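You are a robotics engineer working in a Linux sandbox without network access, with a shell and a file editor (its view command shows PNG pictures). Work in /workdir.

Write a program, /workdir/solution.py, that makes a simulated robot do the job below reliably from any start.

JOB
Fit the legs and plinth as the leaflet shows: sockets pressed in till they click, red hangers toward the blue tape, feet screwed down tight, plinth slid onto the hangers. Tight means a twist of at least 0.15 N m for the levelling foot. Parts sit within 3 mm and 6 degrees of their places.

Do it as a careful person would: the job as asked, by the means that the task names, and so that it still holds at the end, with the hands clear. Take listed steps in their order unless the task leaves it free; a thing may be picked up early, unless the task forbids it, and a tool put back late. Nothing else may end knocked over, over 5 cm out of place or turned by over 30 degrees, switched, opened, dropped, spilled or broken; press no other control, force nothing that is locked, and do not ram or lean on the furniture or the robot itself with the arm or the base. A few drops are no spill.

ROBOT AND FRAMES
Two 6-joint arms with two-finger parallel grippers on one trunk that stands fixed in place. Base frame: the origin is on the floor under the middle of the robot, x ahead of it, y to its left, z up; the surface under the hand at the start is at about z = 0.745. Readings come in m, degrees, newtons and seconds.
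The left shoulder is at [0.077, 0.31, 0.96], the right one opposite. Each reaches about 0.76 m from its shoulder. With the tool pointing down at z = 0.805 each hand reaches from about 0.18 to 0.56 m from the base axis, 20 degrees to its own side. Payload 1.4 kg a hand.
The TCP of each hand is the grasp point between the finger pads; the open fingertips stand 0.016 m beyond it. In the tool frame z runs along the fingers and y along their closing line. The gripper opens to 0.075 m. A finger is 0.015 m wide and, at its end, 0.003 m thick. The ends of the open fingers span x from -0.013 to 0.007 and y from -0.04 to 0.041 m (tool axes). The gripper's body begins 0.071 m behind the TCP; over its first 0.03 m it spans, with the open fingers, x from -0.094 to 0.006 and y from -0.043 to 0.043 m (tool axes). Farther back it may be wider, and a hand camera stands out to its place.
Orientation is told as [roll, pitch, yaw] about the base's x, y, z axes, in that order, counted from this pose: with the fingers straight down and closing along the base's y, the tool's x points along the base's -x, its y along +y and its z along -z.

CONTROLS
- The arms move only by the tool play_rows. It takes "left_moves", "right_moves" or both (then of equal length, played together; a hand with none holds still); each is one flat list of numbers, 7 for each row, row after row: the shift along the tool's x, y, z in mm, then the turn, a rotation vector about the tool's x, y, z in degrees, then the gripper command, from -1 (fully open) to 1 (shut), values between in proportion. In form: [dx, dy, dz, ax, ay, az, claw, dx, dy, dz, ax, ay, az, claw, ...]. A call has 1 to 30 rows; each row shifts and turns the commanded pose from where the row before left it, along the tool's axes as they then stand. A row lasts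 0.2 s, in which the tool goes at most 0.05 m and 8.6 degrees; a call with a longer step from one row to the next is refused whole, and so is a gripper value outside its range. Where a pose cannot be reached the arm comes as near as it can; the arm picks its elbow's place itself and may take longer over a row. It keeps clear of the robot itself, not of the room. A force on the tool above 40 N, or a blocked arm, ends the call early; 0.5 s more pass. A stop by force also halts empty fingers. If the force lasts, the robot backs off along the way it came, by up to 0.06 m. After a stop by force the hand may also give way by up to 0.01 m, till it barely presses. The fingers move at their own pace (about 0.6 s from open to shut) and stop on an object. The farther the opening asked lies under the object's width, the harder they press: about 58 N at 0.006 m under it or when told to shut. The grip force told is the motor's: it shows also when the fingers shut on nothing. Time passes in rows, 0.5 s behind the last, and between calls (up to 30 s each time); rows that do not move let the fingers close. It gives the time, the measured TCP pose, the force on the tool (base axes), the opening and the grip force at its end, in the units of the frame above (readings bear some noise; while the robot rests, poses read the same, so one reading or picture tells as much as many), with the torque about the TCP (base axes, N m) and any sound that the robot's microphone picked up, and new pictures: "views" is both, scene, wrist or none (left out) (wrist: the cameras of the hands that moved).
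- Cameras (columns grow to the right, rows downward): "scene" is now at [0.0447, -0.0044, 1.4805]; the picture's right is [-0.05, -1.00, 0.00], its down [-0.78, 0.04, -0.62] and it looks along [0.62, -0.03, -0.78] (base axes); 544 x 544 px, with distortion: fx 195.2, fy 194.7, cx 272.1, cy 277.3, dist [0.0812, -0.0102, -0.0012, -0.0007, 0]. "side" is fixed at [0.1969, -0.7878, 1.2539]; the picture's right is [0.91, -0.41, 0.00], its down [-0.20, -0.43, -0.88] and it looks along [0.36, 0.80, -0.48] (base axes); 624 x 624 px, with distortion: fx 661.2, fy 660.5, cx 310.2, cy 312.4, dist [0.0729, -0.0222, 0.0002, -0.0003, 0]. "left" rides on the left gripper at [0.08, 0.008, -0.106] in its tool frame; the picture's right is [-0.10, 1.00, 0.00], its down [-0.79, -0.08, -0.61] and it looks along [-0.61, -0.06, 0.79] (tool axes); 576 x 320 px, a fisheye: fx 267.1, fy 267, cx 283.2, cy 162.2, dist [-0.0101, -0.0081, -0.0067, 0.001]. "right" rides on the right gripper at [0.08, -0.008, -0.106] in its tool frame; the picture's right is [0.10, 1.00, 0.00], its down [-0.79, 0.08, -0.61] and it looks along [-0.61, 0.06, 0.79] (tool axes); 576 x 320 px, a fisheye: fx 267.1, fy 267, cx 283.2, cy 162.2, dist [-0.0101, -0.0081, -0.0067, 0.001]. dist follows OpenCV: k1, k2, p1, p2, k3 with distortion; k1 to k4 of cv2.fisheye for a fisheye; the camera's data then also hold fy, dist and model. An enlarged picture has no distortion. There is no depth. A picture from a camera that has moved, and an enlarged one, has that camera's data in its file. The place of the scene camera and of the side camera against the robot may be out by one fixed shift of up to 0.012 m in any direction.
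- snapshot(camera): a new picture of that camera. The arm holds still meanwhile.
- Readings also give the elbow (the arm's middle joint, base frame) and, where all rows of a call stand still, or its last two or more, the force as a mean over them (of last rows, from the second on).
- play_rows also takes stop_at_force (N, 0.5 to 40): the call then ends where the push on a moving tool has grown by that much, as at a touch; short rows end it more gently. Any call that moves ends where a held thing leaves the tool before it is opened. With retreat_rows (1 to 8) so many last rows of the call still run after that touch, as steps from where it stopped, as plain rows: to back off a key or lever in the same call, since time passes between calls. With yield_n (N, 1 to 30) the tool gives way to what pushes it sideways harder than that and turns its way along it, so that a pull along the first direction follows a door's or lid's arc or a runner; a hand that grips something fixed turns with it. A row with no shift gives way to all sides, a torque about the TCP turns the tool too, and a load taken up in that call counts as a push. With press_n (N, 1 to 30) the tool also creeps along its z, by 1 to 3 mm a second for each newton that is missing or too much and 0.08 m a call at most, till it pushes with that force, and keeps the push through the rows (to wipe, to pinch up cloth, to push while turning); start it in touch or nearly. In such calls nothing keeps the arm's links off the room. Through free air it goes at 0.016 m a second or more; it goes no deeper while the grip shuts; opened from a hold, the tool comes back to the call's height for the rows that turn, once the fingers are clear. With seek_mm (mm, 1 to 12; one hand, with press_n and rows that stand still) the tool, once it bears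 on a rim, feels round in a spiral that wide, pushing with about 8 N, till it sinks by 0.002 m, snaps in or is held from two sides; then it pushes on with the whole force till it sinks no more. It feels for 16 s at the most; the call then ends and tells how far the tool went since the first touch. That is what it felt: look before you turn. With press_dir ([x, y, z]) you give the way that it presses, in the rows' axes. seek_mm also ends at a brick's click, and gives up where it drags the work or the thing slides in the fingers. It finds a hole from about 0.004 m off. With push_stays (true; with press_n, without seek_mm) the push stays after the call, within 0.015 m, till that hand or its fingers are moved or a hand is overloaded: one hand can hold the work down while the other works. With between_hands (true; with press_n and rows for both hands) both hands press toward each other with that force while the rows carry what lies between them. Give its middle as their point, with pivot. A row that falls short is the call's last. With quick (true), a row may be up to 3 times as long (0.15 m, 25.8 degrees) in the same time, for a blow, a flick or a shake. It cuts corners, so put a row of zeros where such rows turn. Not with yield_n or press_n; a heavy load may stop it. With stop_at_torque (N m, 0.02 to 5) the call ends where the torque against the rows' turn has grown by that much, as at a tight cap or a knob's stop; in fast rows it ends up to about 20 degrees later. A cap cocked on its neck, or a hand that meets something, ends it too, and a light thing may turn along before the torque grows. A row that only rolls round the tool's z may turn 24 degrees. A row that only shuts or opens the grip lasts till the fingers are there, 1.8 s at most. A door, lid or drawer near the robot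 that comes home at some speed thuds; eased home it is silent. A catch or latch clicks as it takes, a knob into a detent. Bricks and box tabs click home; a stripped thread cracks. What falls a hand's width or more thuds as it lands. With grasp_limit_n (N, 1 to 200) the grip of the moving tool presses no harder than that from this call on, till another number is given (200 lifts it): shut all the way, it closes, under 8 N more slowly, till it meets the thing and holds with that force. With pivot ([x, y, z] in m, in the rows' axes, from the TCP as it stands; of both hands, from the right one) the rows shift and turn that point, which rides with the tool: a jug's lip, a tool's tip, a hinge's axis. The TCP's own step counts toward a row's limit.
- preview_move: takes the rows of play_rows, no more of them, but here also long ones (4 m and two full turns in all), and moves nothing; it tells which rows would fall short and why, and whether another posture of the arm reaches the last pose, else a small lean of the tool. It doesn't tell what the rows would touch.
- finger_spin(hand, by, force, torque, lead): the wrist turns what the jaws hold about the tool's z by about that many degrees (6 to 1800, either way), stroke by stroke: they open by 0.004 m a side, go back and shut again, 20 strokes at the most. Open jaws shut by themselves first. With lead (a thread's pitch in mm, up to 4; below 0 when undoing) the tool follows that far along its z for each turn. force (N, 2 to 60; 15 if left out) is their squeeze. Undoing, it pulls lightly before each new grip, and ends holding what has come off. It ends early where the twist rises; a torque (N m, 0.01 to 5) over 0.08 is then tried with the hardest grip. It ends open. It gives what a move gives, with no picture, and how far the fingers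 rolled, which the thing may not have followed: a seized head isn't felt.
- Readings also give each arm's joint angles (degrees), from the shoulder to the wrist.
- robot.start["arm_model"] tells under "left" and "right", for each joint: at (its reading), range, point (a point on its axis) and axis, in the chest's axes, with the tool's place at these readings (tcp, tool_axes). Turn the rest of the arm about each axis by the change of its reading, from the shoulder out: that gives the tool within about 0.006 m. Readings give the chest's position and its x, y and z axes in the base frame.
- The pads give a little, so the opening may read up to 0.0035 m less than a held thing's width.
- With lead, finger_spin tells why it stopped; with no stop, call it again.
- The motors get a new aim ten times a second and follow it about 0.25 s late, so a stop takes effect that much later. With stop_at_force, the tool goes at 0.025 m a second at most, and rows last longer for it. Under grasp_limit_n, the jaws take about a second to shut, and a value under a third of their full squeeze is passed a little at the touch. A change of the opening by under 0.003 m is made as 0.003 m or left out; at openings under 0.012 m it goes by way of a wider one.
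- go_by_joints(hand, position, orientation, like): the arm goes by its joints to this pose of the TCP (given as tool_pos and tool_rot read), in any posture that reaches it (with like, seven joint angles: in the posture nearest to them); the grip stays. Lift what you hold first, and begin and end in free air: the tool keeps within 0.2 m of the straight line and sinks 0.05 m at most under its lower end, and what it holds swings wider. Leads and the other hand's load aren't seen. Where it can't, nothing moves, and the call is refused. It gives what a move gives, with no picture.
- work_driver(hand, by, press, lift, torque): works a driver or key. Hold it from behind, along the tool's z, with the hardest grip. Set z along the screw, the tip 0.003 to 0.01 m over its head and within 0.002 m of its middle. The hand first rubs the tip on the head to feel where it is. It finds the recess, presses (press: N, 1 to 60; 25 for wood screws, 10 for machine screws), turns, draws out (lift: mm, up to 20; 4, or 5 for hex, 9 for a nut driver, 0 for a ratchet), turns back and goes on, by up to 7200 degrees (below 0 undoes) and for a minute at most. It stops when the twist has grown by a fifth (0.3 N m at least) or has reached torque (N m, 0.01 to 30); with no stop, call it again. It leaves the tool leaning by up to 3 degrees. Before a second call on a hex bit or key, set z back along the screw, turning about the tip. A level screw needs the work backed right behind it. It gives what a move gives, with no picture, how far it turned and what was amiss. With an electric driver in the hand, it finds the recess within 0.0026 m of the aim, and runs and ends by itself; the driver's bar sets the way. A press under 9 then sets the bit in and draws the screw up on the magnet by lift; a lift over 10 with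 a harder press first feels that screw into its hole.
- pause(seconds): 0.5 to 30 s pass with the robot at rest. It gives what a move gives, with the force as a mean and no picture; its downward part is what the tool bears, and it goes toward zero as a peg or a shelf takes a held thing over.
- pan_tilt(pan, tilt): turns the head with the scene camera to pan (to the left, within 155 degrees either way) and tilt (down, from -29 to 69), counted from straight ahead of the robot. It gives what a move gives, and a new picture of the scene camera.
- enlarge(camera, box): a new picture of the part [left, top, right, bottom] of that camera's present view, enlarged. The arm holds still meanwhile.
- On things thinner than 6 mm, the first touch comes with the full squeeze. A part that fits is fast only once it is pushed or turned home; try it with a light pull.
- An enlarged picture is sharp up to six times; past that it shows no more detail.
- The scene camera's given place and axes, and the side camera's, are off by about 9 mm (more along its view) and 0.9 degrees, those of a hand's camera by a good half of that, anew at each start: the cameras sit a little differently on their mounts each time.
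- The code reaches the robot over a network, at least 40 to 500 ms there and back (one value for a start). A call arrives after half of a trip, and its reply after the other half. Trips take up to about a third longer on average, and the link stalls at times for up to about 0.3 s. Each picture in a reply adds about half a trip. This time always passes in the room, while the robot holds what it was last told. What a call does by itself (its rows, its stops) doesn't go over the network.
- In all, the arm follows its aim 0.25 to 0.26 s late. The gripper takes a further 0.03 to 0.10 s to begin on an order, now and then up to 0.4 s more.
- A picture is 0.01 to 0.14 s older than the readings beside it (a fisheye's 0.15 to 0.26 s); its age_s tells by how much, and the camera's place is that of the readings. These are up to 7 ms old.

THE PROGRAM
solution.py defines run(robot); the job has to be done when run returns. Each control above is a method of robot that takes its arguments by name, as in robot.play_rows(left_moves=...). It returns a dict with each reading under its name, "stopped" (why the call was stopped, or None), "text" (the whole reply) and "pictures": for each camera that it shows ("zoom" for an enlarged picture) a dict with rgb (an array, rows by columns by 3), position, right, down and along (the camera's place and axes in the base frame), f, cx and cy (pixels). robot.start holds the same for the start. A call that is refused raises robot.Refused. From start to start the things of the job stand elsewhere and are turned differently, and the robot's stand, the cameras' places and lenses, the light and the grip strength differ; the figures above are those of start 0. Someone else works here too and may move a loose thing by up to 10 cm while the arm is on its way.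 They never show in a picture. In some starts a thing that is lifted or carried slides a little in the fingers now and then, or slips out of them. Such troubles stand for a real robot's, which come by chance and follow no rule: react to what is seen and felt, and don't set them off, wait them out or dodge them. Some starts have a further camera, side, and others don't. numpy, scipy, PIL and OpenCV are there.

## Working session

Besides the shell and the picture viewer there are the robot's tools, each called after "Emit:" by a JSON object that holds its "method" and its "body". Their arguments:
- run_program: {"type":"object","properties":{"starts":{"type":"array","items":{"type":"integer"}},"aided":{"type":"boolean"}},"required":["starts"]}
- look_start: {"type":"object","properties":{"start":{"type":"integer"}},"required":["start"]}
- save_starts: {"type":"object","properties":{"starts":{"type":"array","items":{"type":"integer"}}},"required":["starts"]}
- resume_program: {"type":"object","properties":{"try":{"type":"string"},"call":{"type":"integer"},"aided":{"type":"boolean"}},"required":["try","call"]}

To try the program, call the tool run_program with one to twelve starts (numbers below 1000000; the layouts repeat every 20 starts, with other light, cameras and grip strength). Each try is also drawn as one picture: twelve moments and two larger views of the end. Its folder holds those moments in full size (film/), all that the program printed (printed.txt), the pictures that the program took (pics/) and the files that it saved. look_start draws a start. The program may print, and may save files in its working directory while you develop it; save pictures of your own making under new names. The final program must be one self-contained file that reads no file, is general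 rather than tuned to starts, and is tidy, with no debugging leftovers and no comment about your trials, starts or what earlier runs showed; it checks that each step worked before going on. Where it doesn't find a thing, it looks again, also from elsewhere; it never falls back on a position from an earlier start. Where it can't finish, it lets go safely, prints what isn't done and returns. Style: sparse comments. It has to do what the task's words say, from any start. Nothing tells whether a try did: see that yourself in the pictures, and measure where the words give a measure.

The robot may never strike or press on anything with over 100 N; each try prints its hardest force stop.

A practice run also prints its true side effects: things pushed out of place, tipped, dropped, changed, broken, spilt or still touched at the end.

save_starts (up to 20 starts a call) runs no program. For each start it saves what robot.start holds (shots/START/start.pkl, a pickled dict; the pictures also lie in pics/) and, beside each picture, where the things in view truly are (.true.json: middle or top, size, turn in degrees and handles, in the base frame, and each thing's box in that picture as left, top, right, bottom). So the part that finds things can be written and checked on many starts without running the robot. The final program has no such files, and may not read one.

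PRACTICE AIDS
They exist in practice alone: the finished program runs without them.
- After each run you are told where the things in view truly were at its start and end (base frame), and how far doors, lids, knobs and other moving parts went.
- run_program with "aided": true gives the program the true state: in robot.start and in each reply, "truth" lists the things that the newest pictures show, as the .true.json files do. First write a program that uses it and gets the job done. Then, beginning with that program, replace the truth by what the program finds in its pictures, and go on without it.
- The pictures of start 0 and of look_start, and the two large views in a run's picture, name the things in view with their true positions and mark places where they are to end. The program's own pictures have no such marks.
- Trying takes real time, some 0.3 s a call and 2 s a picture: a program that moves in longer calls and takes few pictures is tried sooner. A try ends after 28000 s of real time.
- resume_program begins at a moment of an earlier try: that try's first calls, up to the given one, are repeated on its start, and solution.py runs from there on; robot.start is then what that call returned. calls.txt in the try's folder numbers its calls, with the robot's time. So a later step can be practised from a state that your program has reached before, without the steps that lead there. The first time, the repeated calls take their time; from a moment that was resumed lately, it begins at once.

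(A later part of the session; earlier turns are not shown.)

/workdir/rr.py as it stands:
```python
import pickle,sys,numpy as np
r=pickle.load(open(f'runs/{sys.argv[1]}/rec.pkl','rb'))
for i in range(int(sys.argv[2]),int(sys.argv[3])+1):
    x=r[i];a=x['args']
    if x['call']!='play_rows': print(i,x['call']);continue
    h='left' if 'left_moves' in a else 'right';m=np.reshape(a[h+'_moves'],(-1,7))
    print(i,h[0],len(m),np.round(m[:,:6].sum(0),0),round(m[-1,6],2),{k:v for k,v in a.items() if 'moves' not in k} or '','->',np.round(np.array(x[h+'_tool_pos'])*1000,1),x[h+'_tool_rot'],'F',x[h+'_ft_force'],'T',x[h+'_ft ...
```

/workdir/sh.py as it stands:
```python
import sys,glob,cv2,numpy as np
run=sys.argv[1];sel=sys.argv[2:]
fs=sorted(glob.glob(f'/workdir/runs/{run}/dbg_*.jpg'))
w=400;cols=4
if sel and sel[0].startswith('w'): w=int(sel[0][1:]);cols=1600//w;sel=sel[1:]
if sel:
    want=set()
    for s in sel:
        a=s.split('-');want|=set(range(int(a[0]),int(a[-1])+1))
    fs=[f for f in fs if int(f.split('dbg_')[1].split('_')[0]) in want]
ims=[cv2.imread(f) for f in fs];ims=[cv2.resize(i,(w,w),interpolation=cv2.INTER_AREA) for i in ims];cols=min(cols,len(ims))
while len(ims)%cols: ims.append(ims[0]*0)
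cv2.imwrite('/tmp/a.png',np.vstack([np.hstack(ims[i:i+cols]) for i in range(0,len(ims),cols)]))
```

```bash
cd /workdir && cat src/h_hands.py
```

```text
# ---------------------------------------------------------------- looking, taking and putting down

def viewpoint(target, distance, yaw, lean, cant):
    """The tool pose at which the hand's camera has the target just beside the fingers."""
    T = pointing((0, 0, 0), yaw, lean, cant)
    return moved(T, target - apply(T, np.array([0.08, 0, -0.106]) + distance * np.array([-0.37, 0, 0.93])))


def ready(arm):
    return pointing((0.27, 0.33 * SIDE[arm.hand], 0.98), 10 * SIDE[arm.hand], 8)


def backed(tool, distance):
    """The tool drawn up from a part, with no shift along the fingers' closing line."""
    return moved(tool, unit(UP - tool[:3, 1] * tool[2, 1]) * distance)


def standoff(thing, tool):
    """How far the tool has to rise for its fingertips to be clear of the thing."""
    tips = apply(tool, [[7 * MM, 0, 16 * MM], [-4 * MM, 0, 16 * MM]])[:, 2].min()
    return max(35 * MM, apply(thing.T, thing.kind.shape.corners)[:, 2].max() - tips + 14 * MM)


class Hands:
    """One arm works at a time, while the other waits beside the robot."""

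    def __init__(self, robot):
        self.robot, self.scene = robot, Scene(robot)
        self.arms = [Arm(robot, hand) for hand in SIDE]
        self.plan = Planner(self.scene, self.arms)
        self.arm = self.held = self.H = self.H_taken = self.held_width = None

    def go(self, orders, **options):
        stop = self.arm.play(orders, **options)
        if self.held and self.arm.width < self.held_width - 6 * MM:
            self.held.T, self.held = self.arm.pose @ self.H, None
            raise Trouble("the part has slipped out")
        if stop and stop != "out of reach":
            raise Trouble(stop)

    def glide(self, T, step=15 * MM):
        self.go(line(self.arm.ordered, self.arm.aim(T), step, 6))

    def outline(self):
        """Balls round the hand and what it holds."""
        balls = hand_balls(self.arm.hand, self.arm.width, max(self.arm.width, 0.0375 * (1 - self.arm.claw)))
        if self.held:
            P = apply(self.H, self.held.kind.shape.points[::5])
            balls = np.r_[balls, np.c_[P, np.zeros(len(P))]]
        return balls

    def travel(self, goal):
        arm = self.arm
        for _ in range(3):
            self.go([arm.aim(T) for T in self.plan.way(arm, arm.pose, goal, self.outline(), self.plan.bulk(self.held))])
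            miss = offset(arm.pose, goal)
            if size(miss[:3]) < 20 * MM and size(miss[3:]) < 0.15:
                return
        raise Trouble("the arm cannot get there")

    def park(self, arm):
        side = SIDE[arm.hand]
        if arm is self.arm:
            self.travel(ready(arm))
        arm.play(swing(arm.hand, arm.ordered, pointing((0.1, 0.53 * side, 0.98), 80 * side)))
        self.arm = None

    def use(self, arm):
        if arm is not self.arm:
            if self.arm:
                self.park(self.arm)
            arm.play(swing(arm.hand, arm.ordered, ready(arm)))
            self.arm = arm

    def survey(self):
        if self.arm:
            self.park(self.arm)
        self.scene.survey()
        dbg_scene(self.scene)  #DBG

    def calibrate(self, arm):
        """Finds how the hand's camera sits, from the fingers, and how the arm is bent, from views of the floor."""
        self.use(arm)
        side, board, bulk = SIDE[arm.hand], self.scene.board.T, self.plan.bulk()
        arm.errors, arm.sightings = np.zeros(len(ERROR_SPREAD)), []
        sights = ((35, 20, -0.05, 0.06), (-85, 15, -0.05, 0), (-25, 38, 0.03, -0.03), (-30, 5, -0.08, 0.05))
        changes = np.array(list(itertools.product((0, 0.04, 0.08), (0, -15, 15, 30), (0, -10, 10, 20), (0, -15, 15, -30, 30))))
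        for i, (yaw, lean, dx, dy) in enumerate(sights):
            tools = np.array([viewpoint(board[:3, 3] + [dx, dy * side, 0], 0.25 + d, (yaw + y) * side, lean + a, c)
                              for d, y, a, c in changes])
            cost = np.abs(changes) @ [30, 0.05, 0.1, 0.05] + np.maximum(0, 12 - freedom(arm, tools))
            cost[bulk.room(tools, self.outline(), 0.03) < 0.028] += 50
            self.travel(tools[cost.argmin()])
            if i == 0:
                view = arm.look(around(apply(arm.pose, list(itertools.product([0], (-0.042, 0.042), (0.016, -0.02)))), 0.012))
                view.T = arm.mount
                guesses = deeper([np.eye(4)], view, 3 * MM, range(-9, 10))
                found = search(finger_shape(arm.width), guesses, [view], spread(10, 0.3), (), 16 * MM, 5)
                dbg("fingers", view, finger_shape(arm.width), np.eye(4), found)  #DBG
                arm.mount = inv(found.T) @ arm.mount
            view = arm.look(around(apply(board, BOARD.shape.corners), 0.03))
            shape, blockers = self.scene.assembly(), self.blockers(self.scene.loose)
            found = hunt(shape, board, view, spread(10, 3.5, arm.pose, board), blockers)
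            if not found.good(0.8):
                found = max(found, hunt(shape, board, view, spread(20, 6, arm.pose, board), blockers, 10), key=lambda f: f.merit)
            dbg("calibrate", view, shape, board, found)  #DBG
            if found.good(0.75):
                arm.learn(found.T, board)
        log("errors", arm.errors)  #DBG
        self.park(arm)
        return len(arm.sightings) >= 3

    def blockers(self, things):
        near = [thing.blocker() for thing in things if thing is not self.held and size(thing.middle - self.arm.pose[:3, 3]) < 0.3]
        held = [(self.held.kind.shape.solids, self.arm.pose @ self.H, 1.5 * MM)] if self.held else []
        return [self.arm.blocker()] + held + near

    def locate(self, thing):
        """Finds a loose part from the hand, and its neighbours with it. Returns whether it is there."""
        scene, kind, T = self.scene, thing.kind, thing.T
        view = self.arm.look(around(apply(T, kind.shape.corners), 0.045))
        blockers = self.blockers([other for other in scene.loose + scene.fitted if other is not thing]) + [scene.leaflet.blocker()]
        prior = spread(6, 5)
        found, centre, yaw = Fit(T), pose(None, thing.middle), 3 if kind is PLINTH else 7
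        for guess, tilt in ((scene.settled(kind, T), 1), (T, 6)):
            if not found.good(0.87):
                seen = hunt(kind.shape, guess, view, spread([6, 6, 2.5], [tilt, tilt, yaw], centre, guess), blockers)
                found = max(found, seen, key=lambda f: f.merit)
        if not found.good(0.82) and kind is not PLINTH:
            turns = [R for rest in kind.rests + LEANING[kind] for R in kind.lying(rest, 15)]
            guesses = [scene.grounded(kind.shape, moved(R, thing.middle - apply(R, kind.shape.middle))) for R in turns]
            seen = search(kind.shape, guesses, [view], prior, blockers, 22 * MM, 12)
            found = max(found, seen, key=lambda f: f.support * f.good())
        dbg("locate " + kind.name, view, kind.shape, T, found, blockers)  #DBG
        if not found.good(0.7, 40):
            return False
        flat = kind is PLINTH and abs(T[2, 1]) > 0.5
        thing.T = found.T if flat else nearest_alike(kind, right_way_round(kind, found.T, view, blockers), T)
        for other in scene.loose:
            if other is not thing and view.inside(view.project(other.middle)):
                blockers = self.blockers([t for t in scene.loose + scene.fitted if t is not other])
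                seen = search(other.kind.shape, [other.T] + tilts(other.kind, other.T, 9), [view], prior, blockers, 8 * MM)
                if seen.good(0.85, 60):
                    other.T = seen.T
        return True

    def take(self, move, force=200):
        """Lowers the open hand round a part that it has just seen, and grips."""
        arm, thing = self.arm, move.thing
        tool = thing.T @ move.G
        self.glide(backed(tool, standoff(thing, tool) - 10 * MM))
        arm.settle(backed(tool, standoff(thing, tool) - 10 * MM), 2 * MM, 1)
        self.go(line(arm.ordered, nudged(arm.ordered, offset(arm.pose, tool)), 10 * MM))
        arm.settle(tool, 1.2 * MM, 2)
        miss = inv(arm.pose) @ tool
        arm.grip(0, grasp_limit_n=force)
        log("  take", mmdeg(offset(np.eye(4), miss)), "width", arm.width / MM, move.width / MM)  #DBG
        if not -5 * MM < arm.width - move.width < 3 * MM or size(miss[:3, 3]) > 8 * MM:
            self.open(thing, move.width)
            raise Trouble(f"the {thing.kind.name} is not in the fingers")
        self.held, self.held_width = thing, arm.width
        self.H = self.H_taken = moved(inv(move.G), miss[:3, 3] * [1, 0, 1])

    def over(self, move):
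        tool = move.thing.T @ move.G
        return lifted(move.arm, backed(tool, standoff(move.thing, tool)))

    def hover(self, move):
        self.use(move.arm)
        self.arm.claw = opening(move.width + PLAY)
        self.travel(self.over(move))

    def hidden_share(self, thing, arm, tool):
        others = [other.blocker() for other in self.scene.loose + self.scene.fitted + [self.scene.leaflet] if other is not thing]
        return covered(apply(thing.T, thing.kind.shape.points[::8]), tool @ arm.mount, others).mean()

    def look_out(self, thing, arms):
        """Takes a hand to where its camera has a clear view of the thing. Returns whether one can get there."""
        tools = np.array([viewpoint(thing.middle, distance, yaw, lean, 0)
                          for distance in (0.2, 0.25) for yaw in range(-180, 180, 20) for lean in (-15, 0, 15, 30, 45)])
        options = []
        for arm in arms:
            cost = strain(arm, tools) + crowding(self.plan.bulk().room(tools, hand_balls(arm.hand, 0.03, 0.075), 0.03) - 12 * MM)
            options += [(cost[i] + 30 * self.hidden_share(thing, arm, tools[i]), arm, tools[i]) for i in np.argsort(cost)[:25]]
        cost, arm, tool = min(options, key=lambda o: o[0])
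        if cost < np.inf:
            self.use(arm)
            self.travel(tool)
        return cost < np.inf

    def look_again(self, kind):
        """Checks the loose parts of a kind from close by, and looks over the bench from the hands for any that are missing."""
        scene = self.scene
        for thing in [thing for thing in scene.loose if thing.kind is kind]:
            if self.look_out(thing, self.arms) and not self.locate(thing):
                scene.loose.remove(thing)
        for y, x in itertools.product(np.linspace(0.45, -0.45, 6), (-0.08, 0.12)):
            spot = Thing(SOCKET, scene.tray.T @ shift(x, y))
            if scene.missing(kind) and self.look_out(spot, self.arms):
                scene.find_more(self.arm.look(around(spot.middle, 0.15)), self.arm.blocker())
                dbg_more(scene)  #DBG

    def fetch(self, move):
        """Picks up the part. Returns False if it lies so differently that the move has to be planned anew."""
        thing = move.thing
        thing.T = move.start
        hidden = self.hidden_share(thing, move.arm, self.over(move)) > 0.4 and self.look_out(thing, [move.arm])
        if not hidden:
            self.hover(move)
        if not self.locate(thing):
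            raise Trouble(f"the {thing.kind.name} is not where it was")
        change = offset(move.start @ move.G, thing.T @ move.G)
        balls, bulk = hand_balls(move.arm.hand, move.width, move.width + PLAY), self.plan.bulk(thing)
        if size(change[:3]) > 12 * MM or size(change[3:]) > 0.2 or freedom(self.arm, thing.T @ move.G) < 0:
            return False
        if bulk.room(thing.T @ move.G, balls) < min(0, bulk.room(move.start @ move.G, balls)) - 2 * MM:
            return False
        if hidden:
            self.hover(move)
        self.take(move)
        tool = self.arm.pose
        self.glide(lifted(self.arm, backed(tool, 0.03)), 10 * MM)
        return True

    def in_hand(self, view):
        """Measures how the held part lies between the pads."""
        arm, shape = self.arm, self.held.kind.shape
        T, pad, blockers = arm.pose @ self.H, arm.pose @ PAD, [arm.blocker()]
        scatters = [([3.5, 1.2, 3.5], [1.2, 5, 1.2]), ([7, 1.5, 8], [3, 18, 2])]
        if self.held.kind is PLINTH and self.held_width < 25 * MM:
            # The camera sees it edge on, so it is only allowed what the pads allow: to sink and to swivel.
            T = arm.pose @ self.H_taken
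            pad, scatters = pose(T, pad[:3, 3]), [([0.3, 0.4, 2], [0.1, 2, 0.25]), ([0.5, 0.4, 7], [0.1, 9, 0.25])]
        found = Fit(T)
        for (mm, degrees), keep in zip(scatters, (5, 10)):
            if not found.good(0.78):
                found = max(found, hunt(shape, T, view, spread(mm, degrees, pad, T), blockers, keep), key=lambda f: f.merit)
        dbg("in hand", view, shape, T, found, blockers)  #DBG
        if found.good(0.6):
            self.H = inv(arm.pose) @ found.T

    def held_corners(self):
        return around(apply(self.arm.pose @ self.H, self.held.kind.shape.corners), 0.012)

    def open(self, thing, width):
        """Lets go where the arm stands, with no push left in it, and draws back."""
        arm = self.arm
        arm.play(line(arm.ordered, arm.read, 10 * MM))
        self.held = None
        arm.grip(width + PLAY)
        tool = arm.pose
        off, clear = arm.aim(backed(tool, 0.02)), arm.aim(lifted(arm, backed(tool, standoff(thing, tool))))
        self.go(line(arm.ordered, off, 8 * MM) + line(off, clear))

    def put_down(self, T):
        arm, thing = self.arm, self.held
        above = raised(T, 0.03) @ inv(self.H)
        self.travel(lifted(arm, above))
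        self.in_hand(arm.look(self.held_corners()))
        tool = T @ inv(self.H)
        if freedom(arm, tool) < 0 or self.plan.bulk(thing).room(tool, hand_balls(arm.hand, arm.width, arm.width)) < -4 * MM:
            tool = arm.pose
            T = self.scene.grounded(thing.kind.shape, tool @ self.H)
            tool = T @ inv(self.H)
        self.glide(raised(tool, 7 * MM), 10 * MM)
        arm.settle(raised(tool, 7 * MM), 1.5 * MM, 2)
        down = raised(arm.ordered, -10 * MM)
        self.go(line(arm.ordered, down, 2.5 * MM) + [arm.pushing(down, -UP * force, self.H[:3, 3]) for force in (1, 2, 3, 3)])
        log("  put down", mmdeg(offset(T, arm.pose @ self.H)))  #DBG
        thing.T = raised(arm.pose @ self.H, T[2, 3] - (arm.pose @ self.H)[2, 3])
        widths = self.held_width + np.array([1, 10, 20]) * MM
        room = [self.plan.bulk(thing).room(raised(arm.pose, 5 * MM), hand_balls(arm.hand, w, w + PLAY)) for w in widths[1:]]
        self.open(thing, widths[np.cumprod(np.greater(room, 4 * MM)).sum()])
        thing.T = self.scene.settled(thing.kind, thing.T, 25)

    def stand_up(self, plinth):
        """Raises the plinth that has fallen on its clips, in which state it is too wide for the fingers."""
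        move = self.plan.scoop(plinth)
        if move.cost >= GRAZING:
            raise Trouble("the fallen plinth cannot be reached")
        arm = move.arm
        log("SCOOP", arm.hand, move.cost, move.G[:3, 3], plinth.middle, plinth.T[:3, 2])  #DBG
        self.hover(Move(0, arm, plinth, G=inv(plinth.T) @ scooping(plinth.T, move.G)[0][0], width=SCOOP_WIDTH - PLAY))
        if not self.locate(plinth):
            raise Trouble("the plinth is not where it was")
        if size(offset(move.start @ move.G, plinth.T @ move.G)[:3]) > 12 * MM or not on_clips(plinth):
            return
        (lifting, raising), inward = scooping(plinth.T, move.G), -unit(plinth.T[:3, 2] * [1, 1, 0])
        self.glide(raised(lifting[0], 6 * MM), 8 * MM)
        arm.settle(raised(lifting[0], 6 * MM), 1.5 * MM, 2)
        low = raised(arm.ordered, -12 * MM)
        self.go(line(arm.ordered, low, 2 * MM) + line(low, moved(low, inward * 21 * MM), 2 * MM))
        log("  under", mmdeg(offset(lifting[1], arm.pose)))  #DBG
        self.go([arm.aim(moved(tool, inward * 3 * MM)) for tool in lifting[1:] for _ in range(2)])
        arm.grip(0, grasp_limit_n=200)
        log("  scooped", mmdeg(offset(lifting[-1], arm.pose)), arm.width / MM)  #DBG
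        if not -5 * MM < arm.width - move.width < 4 * MM:
            raise Trouble("the plinth is not in the fingers")
        self.held, self.held_width = plinth, arm.width
        self.H = self.H_taken = inv(move.G)
        self.go([arm.aim(tool) for tool in raising])
        self.set_aside()

    def set_aside(self):
        """Puts the held part down on a free spot, the right way up if that can be done."""
        thing, arm, bulk = self.held, self.arm, self.plan.bulk(self.held)
        kind, best = thing.kind, (np.inf, None)
        grips = Grips(kind, [arm], [(inv(self.H), arm.width, 0)])
        for rests in (kind.rests[:1], kind.steady):
            for T, cost in self.plan.spots(kind, [R for rest in rests for R in kind.lying(rest, 30)], bulk):
                rate = grips.rate(T, bulk).ravel()
                best = min(best, (rate.min() + cost, T @ kind.same[rate.argmin()]), key=lambda b: b[0])
            if best[0] < GRAZING:
                break
        self.put_down(best[1] if best[0] < np.inf else self.scene.grounded(kind.shape, arm.pose @ self.H))
```

```bash
cd /workdir && python3 sh.py 025_start227 245 246 247 248; python3 rr.py 025_start227 1092 1108 | cut -c1-260; cat exp/e15.py; cat st.py
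```

```text
1092 r 3 [0. 0. 0. 0. 0. 0.] 1.0 {'grasp_limit_n': 200} -> [ 522.9 -297.3  832.5] [0.4, -5.6, 29.4] F [0.3, -0.3, -0.2] T [0.0, 0.07, 0.0] w 0.0157  
1093 r 4 [  1.   1. -33.   0.   0.  -1.] 1.0  -> [ 517.7 -298.4  851.1] [0.9, -4.3, 29.8] F [-1.6, 0.0, -3.8] T [-0.02, 0.0, -0.05] w 0.0157  
1094 r 23 [176. 129. -12.   7.   0.  85.] 1.0  -> [ 327.6 -133.   864.3] [-2.9, -7.1, -54.8] F [-0.5, -0.1, -1.1] T [-0.04, 0.06, 0.01] w 0.0157  
1095 enlarge
1096 r 3 [ 3.  1. 24. -0. -0.  0.] 1.0  -> [ 328.  -133.9  838.9] [-2.7, -7.6, -55.0] F [1.0, 0.1, -1.8] T [-0.03, 0.08, 0.02] w 0.0157  
1097 r 1 [ 1.  6. -3. -1.  1.  0.] 1.0  -> [ 330.9 -131.7  840.1] [-2.3, -7.3, -55.7] F [-1.2, -0.4, -3.6] T [-0.05, 0.02, -0.02] w 0.0157  
1098 r 1 [ 1.  3. -2. -0.  0. -0.] 1.0  -> [ 333.7 -129.2  842.7] [-1.8, -7.0, -55.4] F [2.6, 2.2, -3.2] T [-0.1, 0.01, -0.01] w 0.0157  
1099 r 9 [ 1. -3. 15.  1. -0. -0.] 1.0  -> [ 332.8 -128.6  833.1] [-1.6, -6.9, -55.4] F [-0.1, -0.8, -0.1] T [0.16, 0.11, -0.03] w 0.0157  
1100 r 1 [-0. -5. -1. -0. -0. -0.] 1.0  -> [ 332.  -129.1  832.8] [-1.2, -7.0, -55.4] F [1.8, 0.8, -0.6] T [0.17, 0.09, -0.01] w 0.0157  
1101 r 3 [0. 0. 0. 0. 0. 0.] -0.3  -> [ 330.6 -130.4  832.3] [-1.3, -7.0, -55.3] F [0.5, 0.6, 0.8] T [0.07, 0.0, -0.01] w 0.0486  
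1102 r 4 [ -5.  -4. -41.  -0.  -0.  -0.] -0.3  -> [ 327.2 -132.2  873. ] [-1.5, -7.0, -55.0] F [2.4, 1.0, -0.4] T [0.05, -0.01, 0.02] w 0.0486  
1103 r 17 [ -74. -188.  -98.   -6.   -0.  -50.] -0.3  -> [ 275.6 -337.6  980.9] [-0.3, -6.4, -5.1] F [0.7, 0.6, -0.8] T [-0.04, 0.01, 0.01] w 0.0486  
1104 r 10 [  18. -282.   -1.    4.    6.   74.] -0.3  -> [  99.1 -531.1  982.3] [0.2, -0.7, -79.7] F [0.5, -0.7, 2.2] T [0.03, 0.0, 0.05] w 0.0486  
1105 l 10 [  42. -277.   -3.    5.   -8.   70.] -0.48  -> [270.  329.3 979. ] [0.0, -8.1, 9.7] F [2.1, 1.1, 1.8] T [0.01, 0.04, 0.01] w 0.0556  
1106 l 18 [-241. -418.  170.   16.  -12.   67.] 0.23  -> [ 335.3 -115.   870.1] [0.7, -19.6, -59.0] F [2.7, -3.2, -0.8] T [0.0, 0.04, -0.06] w 0.0287  
1107 enlarge
1108 l 1 [-0. -2. -3. -0. -0.  0.] 0.23  -> [ 335.4 -115.1  870.3] [0.6, -19.7, -58.9] F [-0.8, 1.6, 0.3] T [-0.03, 0.0, 0.01] w 0.0287  


LIMIT=1250
def _truth(tag,word='short'):
    r=CUR['r'].snapshot(camera='scene');t=[t for t in r.get('truth',[]) if word in t['name']]
    log('   TRUTH',tag,[(np.round(np.array(x['centre'])*1000),x['tilt'],x['yaw']) for x in t]);return t
def _to_spot(job,t,dice,goals=None,most=30):
    b=job.plan.bulk(t);goals=goals or job.plan.spots(PLINTH,PLINTH.lying(np.eye(4),30),b)
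    for k in dice.permutation(len(goals)):
        job.plan.vary(4);m=job.plan.route(t,[goals[k]],b,False);m.last=False
        if m.cost<most: return m
def _recover(job):
    s=job.scene
    for _ in range(6):
        job.plan.vary(0);t=[t for t in s.loose if t.kind is PLINTH]
        if not t: log('NOT FOUND');job.look_again(PLINTH);continue
        t=t[0]
        if t.T[2,2]>.95: return True
        try:
            if t.T[2,1]>.9: job.stand_up(t)
            else:
                b=job.plan.bulk(t);m=job.plan.route(t,job.plan.spots(PLINTH,PLINTH.lying(np.eye(4),30),b),b,False,[T for r in PLINTH.rests for T in PLINTH.lying(r,30)]);m.last=False
                if m.cost==np.inf: log('NO ROUTE');return False
                job.carry_out(m)
            _truth('after')
        except Trouble as e: log('TROUBLE',e);_truth('trouble');job.let_go();job.survey()
        else:
            if t.T[2,2]>.95: job.survey()
    return False
_plain=Job.work
def _work15(job):
    dice=np.random.default_rng(int(CUR['r'].start['left_tool_pos'][0]*1e4));s=job.scene
    if any('post' in t['name'] and t['centre'][0]>.74 for t in CUR['r'].start['truth']): return _plain(job)
    job.prepare(0)
    t=s.loose[dice.integers(len(s.loose))];s.loose.remove(t);log('HIDE',t.kind.name,t.T[:3,3])
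    hide=Thing(t.kind,t.T);_bulk=Planner.bulk
    def bulk(p,*w):
        b=_bulk(p,*w);b.boxes+=Bulk([hide]).boxes;return b
    Planner.bulk=bulk;_loc=job.locate;_kept=[u for u in s.loose if u.kind is t.kind];_lo=job.look_out
    job.look_out=lambda u,arms:u not in _kept and _lo(u,arms)
    try: job.look_again(t.kind)
    except Exception: log('TROUBLE',traceback.format_exc())
    Planner.bulk=_bulk;job.look_out=_lo
    log('REFOUND',s.missing(t.kind),[(u.kind.name,mmdeg(offset(t.T,nearest_alike(t.kind,u.T,t.T)))) for u in s.loose[-1:] if u.kind is t.kind]);job.survey()
    side=dice.choice([1,-1])
    for i in range(30):
        t=[t for t in s.loose if t.kind is PLINTH][0]
        if i%3<2:
            m=_to_spot(job,t,dice)
            if not m: log('NO SPOT');break
            try: job.carry_out(m)
            except Trouble as e: log('TROUBLE',e);_truth('trouble');job.let_go();job.survey();_recover(job);continue
            _truth('released')
            if i%3: job.park(job.arm);_truth('parked')
            continue
        side=-side;b=job.plan.bulk(t);good=[];keep=t.T;job.plan.vary(0)
        for U,c in job.plan.spots(PLINTH,PLINTH.lying(np.eye(4),30),b):
            t.T=T=s.grounded(PLINTH.shape,U@shift(y=0 if side>0 else .016)@rot('x',90*side)@shift(y=0 if side>0 else -.016))
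            if b.gap(apply(T,PLINTH.shape.points),over=.757)>.002 and (job.plan.scoop(t).cost<40 if side>0 else job.plan.grips[PLINTH].rate(T,b).min()<40): good.append((U,c))
        t.T=keep;m=good and _to_spot(job,t,dice,good)
        if not m: log('NO DROP SPOT',side,len(good));continue
        if not job.fetch(m): continue
        U=raised(m.goal,.015)@rot('x',17*side);job.travel(lifted(job.arm,raised(U,.02)@inv(job.H)));job.glide(U@inv(job.H));job.held=None;job.arm.grip(.075)
        job.glide(raised(job.arm.pose,.06));log('DROPPED',side);job.survey();_truth('dropped')
        if not _recover(job): log('FAILED');break
Job.work=_work15
import glob,pickle,re,sys,time
for _f in sorted(glob.glob('/workdir/src/*.py')): exec(compile(open(_f).read(),_f,'exec'))
np.set_printoptions(precision=2,suppress=True,linewidth=200)
def log(*a): print(*a)
def mmdeg(x): return x*np.r_[[1000]*3,[57.3]*3]
KN={k.name:k for k in PARTS+(BOARD,TRAY,LEAFLET)}
class Dummy:
    def __init__(s): s.start=pickle.load(open('/workdir/shots/0/start.pkl','rb'))
def load(run,n=None):
    S=pickle.load(open(f'/workdir/runs/{run}/states.pkl','rb'));n=max(k for k in S if n is None or k<=n);st=S[n];job=Job(Dummy());s=job.scene
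    for a,(e,m,o,c,l) in zip(job.arms,st['arms']): a.errors,a.mount,a.ordered,a.claw,a.read=e,m,o,c,o
    s.fix=st['fix'];s.board=Thing(BOARD,st['board']);s.tray=Thing(TRAY,st['tray']);s.leaflet=Thing(LEAFLET,st['leaflet']);s.loose=[Thing(KN[k],T) for k,T in st['loose']]
    for p,(has,at,done) in zip(s.places,st['places']):
        if has: p.fill(Thing(p.kind,np.eye(4)),at[2,3]-p.T[2,3]);p.done=done
    s.move_board(s.board.T);return job
```

View /tmp/a.png

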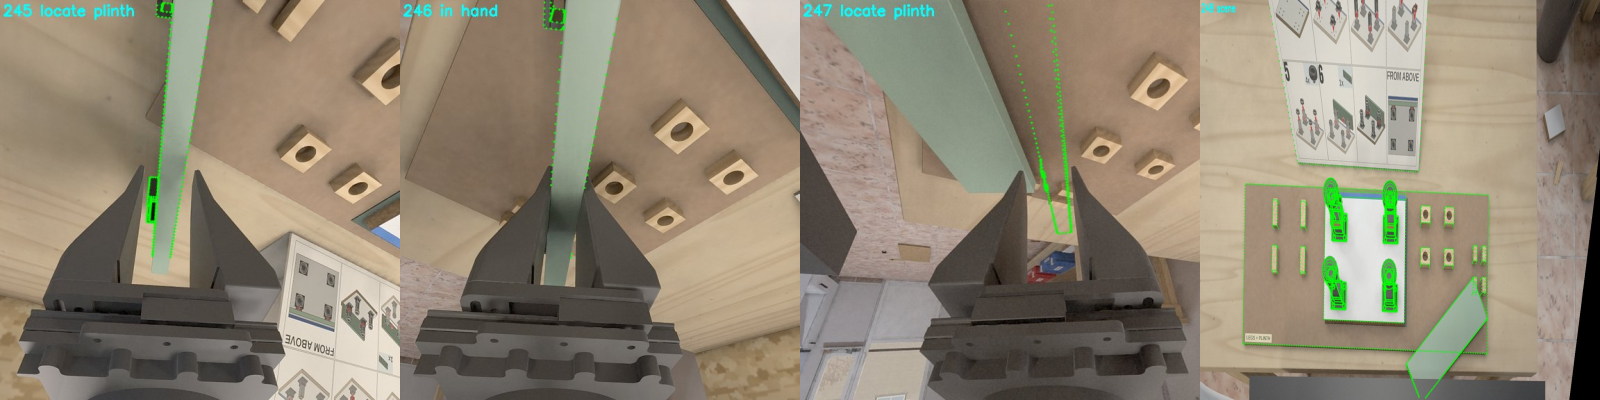

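```bash
cd /workdir && cat src/g_plan.py
```

```text
# ---------------------------------------------------------------- choosing grips and ways

PAD = shift(1.5 * MM, 0, 10 * MM)
PLAY = 13 * MM
FAR_LEANS = np.arange(41, 52, 1.0)
# Where the pads meet each part (mm), the yaw of their closing line, the width there (mm), a cost
# and, if not all will do, the tilts.
CONTACTS = {
    SOCKET: [((0, 0, 13.5), 0, 34.5, 0), ((0, 0, 2), 0, 50, 8)],
    POST: [((0, 0, 48), 0, 26, 0), ((0, 0, 64), 0, 26, 1), ((0, 0, 32), 0, 26, 1), ((0, 0, 15), 0, 26, 2),
           ((4, 0, 70), 0, 26, 7, *(90 - FAR_LEANS)), ((-4, 0, 8), 0, 26, 7, *(-90 - FAR_LEANS)),
           ((7, 0, 73), 0, 26, 14, *(90 - FAR_LEANS)), ((-7, 0, 5), 0, 26, 14, *(-90 - FAR_LEANS))],
    HANGER: [((0, 0, 12), 90, 34.9, 0), ((0, 0, 12), -90, 34.9, 0), ((0, 7.7, 12), 0, 50.2, 2), ((0, 7.7, 12), 180, 50.2, 2)],
    FOOT: [((0, 0, 22), 0, 42.4, 0)],
    PLINTH: [((x, 8, 72), yaw, 16, abs(x) / 25) for x in (0, 25, -25, 50, -50) for yaw in (0, 180)]
    + [((x, -1.2 - 6 * math.sin(a) - 5.5 * abs(math.cos(a)), 42), 90 * side, 35.5, 16, -side * math.degrees(a))
       for x in (85, -85) for side in (1, -1) for a in np.radians([37.5, 41, 45, 49, 52.5, 60, 75, 90, 105, 120])],
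}
MARGINS = {TRAY: 0, BOARD: 0, TRUNK: 0, LEAFLET: 8 * MM}
MAT = (0.016, 0.0)
REGRIP, GRAZING = 7.0, 100.0
SCOOP_TILT, SCOOP_WIDTH = 35, 42 * MM


class Bulk:
    """Things as boxes, to tell how much room they leave."""

    def __init__(self, things, margin=None):
        self.boxes = []
        for thing in things:
            grow = MARGINS.get(thing.kind, 1.5 * MM if thing.place else 3 * MM) if margin is None else margin
            for centre, half, radius in thing.kind.boxes:
                T = thing.T @ pose(None, centre)
                self.boxes.append((T, half, radius, grow, np.abs(T[:3, :3]) @ (half + [radius, radius, 0]) + grow))

    def gap(self, P, radii=0.0, reach=10 * MM, over=None):
        """The least gap, up to `reach`, that each set of balls leaves. With `over`, all lower than that is left out."""
        flat, radii = P.reshape(-1, 3), np.broadcast_to(radii, P.shape[:-1]).ravel()
        gaps = np.full(len(flat), float(reach)) if over is not None else np.minimum(flat[:, 2] - TABLE_Z - radii, reach)
        for T, half, radius, grow, extent in self.boxes:
            if over is not None and T[2, 3] + extent[2] < over:
                continue
            near = np.nonzero(np.abs(flat[:, 1] - T[1, 3]) < extent[1] + reach + radii)[0]
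            near = near[(np.abs(flat[near] - T[:3, 3]) < extent + reach + radii[near, None]).all(1)]
            x, y, z = (np.abs((flat[near] - T[:3, 3]) @ T[:3, :3]) - half).T
            side = np.hypot(np.maximum(x, 0), np.maximum(y, 0)) + np.minimum(np.maximum(x, y), 0) - radius
            apart = np.hypot(np.maximum(side, 0), np.maximum(z, 0)) + np.minimum(np.maximum(side, z), 0)
            gaps[near] = np.minimum(gaps[near], apart - grow - radii[near])
        return gaps.reshape(P.shape[:-1]).min(-1)

    def room(self, tools, balls, reach=10 * MM):
        """The gap that the hand leaves at each tool pose."""
        tools = np.asarray(tools)
        return self.gap(balls[..., :3] @ np.swapaxes(tools[..., :3, :3], -1, -2) + tools[..., None, :3, 3], balls[..., 3], reach)


def freedom(arm, tools, away=0.0):
    """Roughly the degrees that the arm has left to its nearest limit."""
    tools = np.array(tools)
    tools[..., :3, 3] += away - arm.errors[12:15] * MM
    q = joints(arm.hand, tools) - arm.errors[:6]
    return np.minimum(slack(q), (q[..., 2] - 28) / 1.6)


def strain(arm, tools, away=0.0):
    """The cost of the arm's posture at each tool pose, and a step away from it."""
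    free = np.minimum(freedom(arm, tools), freedom(arm, tools, away))
    lean = np.degrees(np.arccos(np.clip(-np.asarray(tools)[..., 2, 2], -1, 1)))
    cost = (lean / 22)**2 + (np.maximum(0, 20 - free) / 7)**2 + 6 * np.maximum(0, 3 - free)
    return np.where((free > 1) & (lean < 72), cost, np.inf)


def crowding(gap):
    return np.where(gap > -2.5 * MM, (np.maximum(0, 8 * MM - gap) / (4 * MM))**2 + GRAZING * (gap < 0.8 * MM), np.inf)


def lifted(arm, T, z=None):
    """T at the height z, drawn in and leaned as far as the elbow and the wrist demand."""
    T = T if z is None else raised(T, z - T[2, 3])
    for _ in range(15):
        q = joints(arm.hand, T) - arm.errors[:6]
        inward = unit([0.06 - T[0, 3], 0.3 * SIDE[arm.hand] - T[1, 3], 0])
        T = nudged(T, np.r_[inward * 6 * MM * (q[2] < 36), np.cross(UP, inward) * 0.03 * (q[3] > 84)])
    return T


def tipped(degrees):
    """The plinth that lies on its clips, raised by its upper edge: it rocks on the clips, then on its lower edge."""
    return about(rot("x", -min(degrees, 20.4)), (0, -8.3, 22.3)) @ rot("x", -max(0, degrees - 20.4))


def scooping(T, G):
    """Tool poses that bring a fingertip under the edge of the plinth at T and lift it to where the fingers shut at G,
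    and those that then stand it up."""
    tilt, edge = max(0, 90 - angle(T[:3, 2], UP)), np.array([0, 0, 0.088])
    flat, shut = T @ inv(tipped(tilt)), tipped(SCOOP_TILT) @ G
    pad = apply(tipped(SCOOP_TILT), edge + [0, (0.016 - SCOOP_WIDTH) / 2, 0])
    lifting = [moved(shut, apply(tipped(degrees), edge) - pad) for degrees in np.arange(tilt, max(25, tilt + 1), 4)]
    raising = [tipped(degrees) @ G for degrees in np.linspace(SCOOP_TILT, 90, 20)]
    return flat @ np.array([moved(lifting[0], [0, 0, 0.018])] + lifting + [shut]), flat @ np.array(raising)


class Grips:
    """Tool poses in a part's axes, each with the turns that make no difference to the part."""

    def __init__(self, kind, arms, rows=None):
        if rows is None:
            own = Bulk([Thing(kind, shift(z=1))], 0)
            rows = [(shift(*np.array(point) * MM) @ rot("z", yaw) @ rot("y", tilt) @ DOWN @ inv(PAD), width * MM, cost)
                    for point, yaw, width, cost, *some in CONTACTS[kind] for tilt in some or np.arange(-180, 180, 7.5)]
            rows = [r for r in rows if own.room(raised(r[0], 1), hand_balls("left", r[1], r[1] + PLAY)) > 1 * MM]
        self.kind, self.arms = kind, arms
        self.tools = kind.same @ np.array([r[0] for r in rows])[:, None]
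        self.widths, self.costs = np.array([r[1:] for r in rows]).T
        self.dislike = np.zeros((len(arms),) + self.tools.shape[:2])
        self.balls = {arm: np.array([hand_balls(arm.hand, w, w + PLAY) for w in self.widths]) for arm in arms}

    def strains(self, arm, T, fitting):
        tools = T @ self.tools
        cost = strain(arm, tools, T[:3, :3] @ WAITING[self.kind][:3, 3] if fitting else UP * 0.03) + self.costs[:, None]
        if fitting:
            sight = np.degrees(np.arccos(np.clip(0.61 * tools[..., 2, 0] - 0.79 * tools[..., 2, 2], -1, 1)))
            cost = 2 * cost + (np.maximum(0, sight - 55) / 8)**2
        if fitting and self.kind is SOCKET:
            wrist = tools[..., :2, 3] + tools[..., :2, :3] @ [-0.044, 0, -0.22]
            cost += (np.linalg.norm(wrist - T[:2, 3], axis=-1) / 0.05)**2
        if fitting and self.kind is FOOT:
            cost += (8 / np.maximum(np.isfinite(cost).sum(1, keepdims=True), 0.5))**2
        return np.where(cost < 40, cost, np.inf)

    def rate(self, T, bulk, fitting=False):
        """The cost of holding the part at T, by arm, grip and turn."""
        costs = np.array([self.strains(arm, T, fitting) for arm in self.arms]) + self.dislike
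        for arm, cost in zip(self.arms, costs):
            grip, spin = np.nonzero(np.isfinite(cost))
            if len(grip):
                cost[grip, spin] += crowding(bulk.room(T @ self.tools[grip, spin], self.balls[arm][grip]))
        return costs


class Move:
    """Take the thing, its pose being counted as `start`, with the tool at G in its axes, and bring it to `goal`."""

    def __init__(self, cost, arm=None, thing=None, start=None, G=None, width=None, goal=None, last=True):
        self.cost, self.arm, self.thing, self.start = cost, arm, thing, start
        self.G, self.width, self.goal, self.last = G, width, goal, last


def cheapest(moves):
    return min(moves, key=lambda m: m.cost, default=Move(np.inf))


class Planner:
    def __init__(self, scene, arms):
        self.scene, self.arms = scene, arms
        self.grips = {kind: Grips(kind, arms) for kind in PARTS}
        self.dice = np.random.default_rng(0)

    def bulk(self, *without):
        trunk = Thing(TRUNK, shift(*np.mean([arm.errors[12:15] for arm in self.arms], 0) * MM))
        return Bulk([thing for thing in self.scene.things if thing not in without] + [trunk])

    def vary(self, amount):
        """Shuffles the costs of the grips, so that what has just failed is not planned again."""
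        for grips in self.grips.values():
            arms, tools, spins = grips.dislike.shape
            grips.dislike = amount * sum(self.dice.random((arms, *shape)) for shape in ((1, 1), (tools, 1), (1, spins)))

    def spots(self, kind, turns, bulk, keep_clear=None, far_too=False):
        """Level, roomy poses to put a part down at, with a cost. With keep_clear, away from the floor and from that."""
        scene, found = self.scene, []
        grid = [(x, y, 0) for x in np.arange(-0.125, 0.13, 0.03) for y in np.arange(-0.48, 0.481, 0.03)]
        grid = apply(scene.tray.T, [p for p in grid if abs(p[0] - MAT[0]) > 0.15 or abs(p[1] - MAT[1]) > 0.165])
        if keep_clear is None:
            grid = np.r_[grid, apply(scene.board.T, [(x * MM, y * MM, 0) for x in (-20, 0, 20) for y in (-85, -50, -12, 30, 70)])]
        grid[:, 2] = scene.ground(grid)
        tall = bulk.gap(grid[:, None] + UP * 0.025, 0, 0.1, over=0.78)
        x, y, _ = apply(inv(scene.tray.T), grid).T
        brink = 12 * (kind is FOOT) * ((x < -0.1) | (np.abs(y) > 0.43))
        far = [np.hypot(grid[:, 0] - 0.06, grid[:, 1] - 0.3 * SIDE[arm.hand]) for arm in self.arms]
        left, right = (np.maximum(np.abs(d - 0.35) - 0.06, 0) / 0.04 for d in far)
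        outer = [np.abs(d - 0.47) / 0.02 for d in far] if far_too else []
        for R in turns:
            R = moved(R, -apply(R, kind.shape.middle))
            R = raised(R, -apply(R, kind.shape.corners)[:, 2].min())
            P = apply(R, kind.shape.points[::5])
            under = P[P[:, 2] < 6 * MM] * [1, 1, 0]
            rim = grid[:, None] + under + unit(under) * 10 * MM
            fine = np.ptp(scene.ground(rim.reshape(-1, 3)).reshape(len(grid), -1), axis=1) == 0
            for z in set(grid[fine, 2]):
                here = fine & (grid[:, 2] == z)
                fine[here] = bulk.gap(grid[here, None] + P, 0, 12 * MM, over=z + 3 * MM) > 9 * MM
            if keep_clear is not None and fine.any():
                fine[fine] = keep_clear.gap(grid[fine, None] + P, 0, 0.04, over=0) > 0.035
            cost = np.where(fine, (0.1 - tall) / 0.025 + brink, np.inf)
            chosen = set()
            for ease in (left + right, 2 * left, 2 * right):
                first = np.argmin(cost + ease)
                chosen |= {first, np.argmin(cost + ease + 9 * (np.linalg.norm(grid - grid[first], axis=1) < 0.06))}
            chosen |= {np.argmin(cost + ease) for ease in outer}
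            found += [(moved(R, grid[i]), cost[i] / 2) for i in sorted(chosen) if fine[i]]
        return found

    def route(self, thing, goals, bulk, fitting, turns=()):
        """The first move of the cheapest way to one of the goals, perhaps by way of putting the thing down."""
        grips = self.grips[thing.kind]
        start = grips.rate(thing.T, bulk)
        if not goals or not np.isfinite(start).any():
            return Move(np.inf)
        stops = goals + self.spots(thing.kind, turns, bulk, far_too=len(turns) > 12) if turns else goals
        rates = [grips.rate(T, bulk, fitting and i < len(goals)) for i, (T, _) in enumerate(stops)]
        holding, extra = np.array([r.min(-1) for r in rates]), np.array([cost for _, cost in stops])
        ending = np.arange(len(stops)) < len(goals)
        onward = np.where(ending, extra, np.inf)
        for _ in range(3):
            in_hand = (holding + onward[:, None, None]).min(0)
            onward = np.where(ending, extra, (holding + in_hand).min((1, 2)) + extra + REGRIP * (1 + (thing.kind is FOOT)))
        total = start.min(-1) + holding + onward[:, None, None]
        stop, arm, grip = np.unravel_index(total.argmin(), total.shape)
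        taken, put = start[arm, grip].argmin(), rates[stop][arm, grip].argmin()
        G = grips.tools[grip, put]
        return Move(total.min(), self.arms[arm], thing, thing.T @ grips.tools[grip, taken] @ inv(G), G, grips.widths[grip],
                    stops[stop][0], ending[stop])

    def intruders(self, kind, T, margin):
        """The loose things that lie where a thing of this kind is to be."""
        bulk = Bulk([Thing(kind, T)], margin)
        return [thing for thing in self.scene.loose if bulk.gap(apply(thing.T, thing.kind.shape.points), over=0) < 0]

    def out_of_the_way(self, thing, *boards):
        kind, bulk = thing.kind, self.bulk(thing)
        keep_clear = Bulk([Thing(BOARD, T) for T in (self.scene.board.T, *boards)] + [thing], 10 * MM)
        for rests in (kind.rests[:1], kind.steady):
            goals = self.spots(kind, [T for rest in rests for T in kind.lying(rest, 30)], bulk, keep_clear)
            move = self.route(thing, goals, bulk, False)
            if move.cost < GRAZING:
                break
        move.last = False
        return move

    def towards(self, place, begun=None):
        """The next move that brings a part to the place, or clears the way for one."""
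        kind, seat = place.kind, self.scene.board.T @ place.T
        things = [thing for thing in self.scene.loose if thing.kind is kind]
        for thing in self.intruders(kind, seat, 6 * MM):
            if thing.kind is not kind or len(things) > 1:
                return self.out_of_the_way(thing)
        best = cheapest(self.route(thing, [(seat, 0)], self.bulk(thing), True) for thing in things)
        things.sort(key=lambda t: self.grips[kind].rate(t.T, self.bulk(t)).min() + 3 * (t.T[2, 2] < 0.9) - 9 * (t is begun))
        for rests, enough in ((kind.rests[:1], REGRIP + 5), (kind.steady, np.inf)):
            turns = [T for rest in rests for T in kind.lying(rest, 15 if len(kind.same) > 2 and len(rests) == 1 else 30)]
            for thing in things:
                if best.cost < enough:
                    return best
                move = self.route(thing, [(seat, 0)], self.bulk(thing), True, turns)
                best = cheapest([best, move])
                if move.cost < GRAZING:
                    return best
        return best if best.cost < GRAZING or not things else cheapest([best, self.make_room(things, seat)])

    def make_room(self, things, seat):
        """Moves a neighbour that keeps the hand from the parts or from their place."""
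        wanted = []
        for T, thing in [(seat, None)] + [(thing.T, thing) for thing in things]:
            def rate(*without):
                return self.grips[things[0].kind].rate(T, self.bulk(thing, *without), thing is None).min()

            now, alone = min(rate(), 50), rate(*self.scene.loose)
            for other in self.scene.loose:
                apart = size(other.middle - T[:3, 3])
                if other is not thing and apart < 0.22 and alone < now - 3:
                    wanted.append((min(rate(other), 50) - now + 10 * apart, other))
        for _, other in sorted(wanted, key=lambda w: w[0]):
            move = self.out_of_the_way(other)
            if move.cost < GRAZING:
                return move
        return Move(np.inf)

    def hold_for(self, thing, *poses, fitting=False):
        """The best grip on a fitted thing, good also with the floor at each of the given poses."""
        grips = self.grips[thing.kind]
        cost = grips.rate(thing.T, self.bulk(thing), fitting)
        for T in poses:
            cost += [grips.strains(arm, T @ thing.place.at, False) for arm in self.arms]
        arm, grip, spin = np.unravel_index(cost.argmin(), cost.shape)
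        return Move(cost.min(), self.arms[arm], thing, thing.T, grips.tools[grip, spin], grips.widths[grip])

    def scoop(self, plinth):
        """The best grip by which to raise the plinth off its clips."""
        bulk, T, moves = self.bulk(plinth), plinth.T, []
        for arm, x, yaw, tilt in itertools.product(self.arms, np.arange(-3, 4) * 20 * MM, (0, 180), (0, -10, 10, -20, 20)):
            before = apply(T, list(itertools.product((x - 0.02, x + 0.02), [0], (0.088, 0.08, 0.1, 0.11, 0.12))))
            if self.scene.ground(before).max() < before[0, 2] - 5 * MM:
                G = shift(x, 8 * MM, 85 * MM) @ rot("z", yaw) @ rot("y", tilt) @ DOWN @ inv(PAD)
                tools = shift(z=9 * MM) @ np.concatenate(scooping(T, G))
                cost = strain(arm, tools, UP * 0.02) + crowding(bulk.room(tools, hand_balls(arm.hand, 0.016, SCOOP_WIDTH)))
                moves.append(Move(cost.max() + abs(x) / 0.02 + abs(tilt) / 3 + self.dice.random(), arm, plinth, T, G, 0.016))
        return cheapest(moves)

    def better_board(self):
        """Poses of the floor at which the rest of the work is much easier than now, the best first."""
        scene, now = self.scene, self.scene.board.T
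        todo = [p for p in scene.places if not p.done and p.kind in (SOCKET, FOOT, PLINTH)]
        legs, plinth = Bulk([Thing(p.kind, now @ p.T) for p in scene.places[:-1]], 1.5 * MM), self.grips[PLINTH]
        seated = now @ scene.places[-1].T @ plinth.tools
        extra = {PLINTH: np.array([crowding(legs.room(seated, plinth.balls[arm][:, None])) for arm in self.arms])}
        for thing in (thing for thing in scene.loose if thing.kind is PLINTH):
            extra[PLINTH] += np.minimum(plinth.rate(thing.T, Bulk([scene.tray])), 1.5 * REGRIP)

        def effort(B):
            strains = [np.array([self.grips[p.kind].strains(arm, B @ p.T, True) for arm in self.arms]) for p in todo]
            return sum(min(60, (cost + extra.get(p.kind, 0)).min()) * max(1, p.tries) for p, cost in zip(todo, strains))

        present, found = effort(now), []
        fixed, rim = Bulk([scene.tray, scene.leaflet]), BOARD.shape.points[:170] - UP * 0.012
        for dx, dy, yaw in itertools.product(np.arange(-0.1, 0.03, 0.02), np.arange(-0.04, 0.05, 0.02), range(-20, 21, 10)):
            B = moved(now, [dx, dy, 0]) @ rot("z", yaw)
            price = 8 + math.hypot(dx, dy) / 0.03 + abs(yaw) / 8
            on_mat = np.abs(apply(inv(scene.tray.T), B[:3, 3])[:2] - MAT).max() < 0.085
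            if on_mat and price + len(todo) < present and fixed.gap(apply(B, rim), over=TRAY_Z + 3 * MM) > 6 * MM:
                found.append((effort(B) + price, B))
        log("  board effort", present, min([cost for cost, _ in found], default=0))  #DBG
        return [B for cost, B in sorted(found, key=lambda f: f[0])[:12] if cost < present]

    def way(self, arm, start, goal, balls, bulk):
        """Tool poses that lead to the goal clear of everything: up, across by the joints and down, or else a way round."""
        ends = np.array([start, goal])
        room, free = np.minimum(bulk.room(ends, balls), 7 * MM), min(freedom(arm, ends).min() - 2, 0)

        def lack(tools, slope=0.08, most=11 * MM):
            apart = np.linalg.norm(np.array(tools)[:, None, :3, 3] - ends[:, :3, 3], axis=-1)
            wanted = np.minimum((room - 3 * MM + slope * apart).min(1), most)
            return max((wanted - bulk.room(tools, balls, most)).max(), (free - freedom(arm, tools).min()) * 3 * MM, 0)

        ways = []
        for z in np.arange(ends[:, 2, 3].min(), 1.06, 0.02):
            a, b = (lifted(arm, T, z) if z > T[2, 3] + 1e-6 else T for T in ends)
            across = swing(arm.hand, a, b, 6)
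            tools = line(start, a, 25 * MM) + across + line(b, goal, 20 * MM)
            ways.append((lack(tools), round(lack([a] + across, 1, 26 * MM), 3), z, tools))
            if not any(ways[-1][:2]):
                break
        short, _, _, tools = min(ways)
        if short > 2 * MM:
            round_about = self.detour(arm, start, goal, lambda A, B: not lack(swing(arm.hand, A, B, 3)))
            log("  detour", short / MM, len(round_about))  #DBG
            if round_about:
                return [T for A, B in zip(round_about, round_about[1:]) for T in swing(arm.hand, A, B, 3)]
        if short > 9 * MM:
            raise Trouble("there is no clear way for the hand")
        return tools

    def detour(self, arm, start, goal, clear):
        """Poses from start to goal with clear swings between them: two random trees are grown till they meet."""
        trees = [[(joints(arm.hand, T), [T])] for T in (start, goal)]
        a, b = trees[0][0][0], trees[1][0][0]
        for i in range(1500):
            own, other = trees[i % 2], trees[1 - i % 2]
            aim = a + (b - a) * self.dice.random() + self.dice.normal(0, 18, 6)
            q, path = min(own, key=lambda node: size(node[0] - aim))
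            q = q + unit(aim - q) * self.dice.uniform(3, 20)
            path = path + [links(arm.hand, q)[6]]
            if clear(*path[-2:]):
                own.append((q, path))
                rest = min(other, key=lambda node: size(node[0] - q))[1]
                if clear(path[-1], rest[-1]):
                    path = rest + path[::-1] if i % 2 else path + rest[::-1]
                    for k in range(len(path) - 2, 0, -1):
                        if clear(path[k - 1], path[k + 1]):
                            del path[k]
                    return path
        return []

    def stroke(self, foot):
        """The arm, the grip and the span of yaw (degrees) that turn a foot the farthest clockwise in one go."""
        grips, bulk, best = self.grips[FOOT], self.bulk(foot), (0, None, None, 0)
        T = pose(None, foot.T[:3, 3])
        for arm, costs in zip(self.arms, grips.rate(T, bulk)):
            for tools, cost in zip(grips.tools, costs):
                for first in np.nonzero(np.isfinite(cost))[0]:
                    run = cost[first - np.arange(11)]
                    worth = np.arange(11) / (4 + np.maximum.accumulate(run))
                    if worth.max() > best[0]:
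                        best = worth.max(), arm, tools[first], 15 * worth.argmax()
        return best[1:]
```

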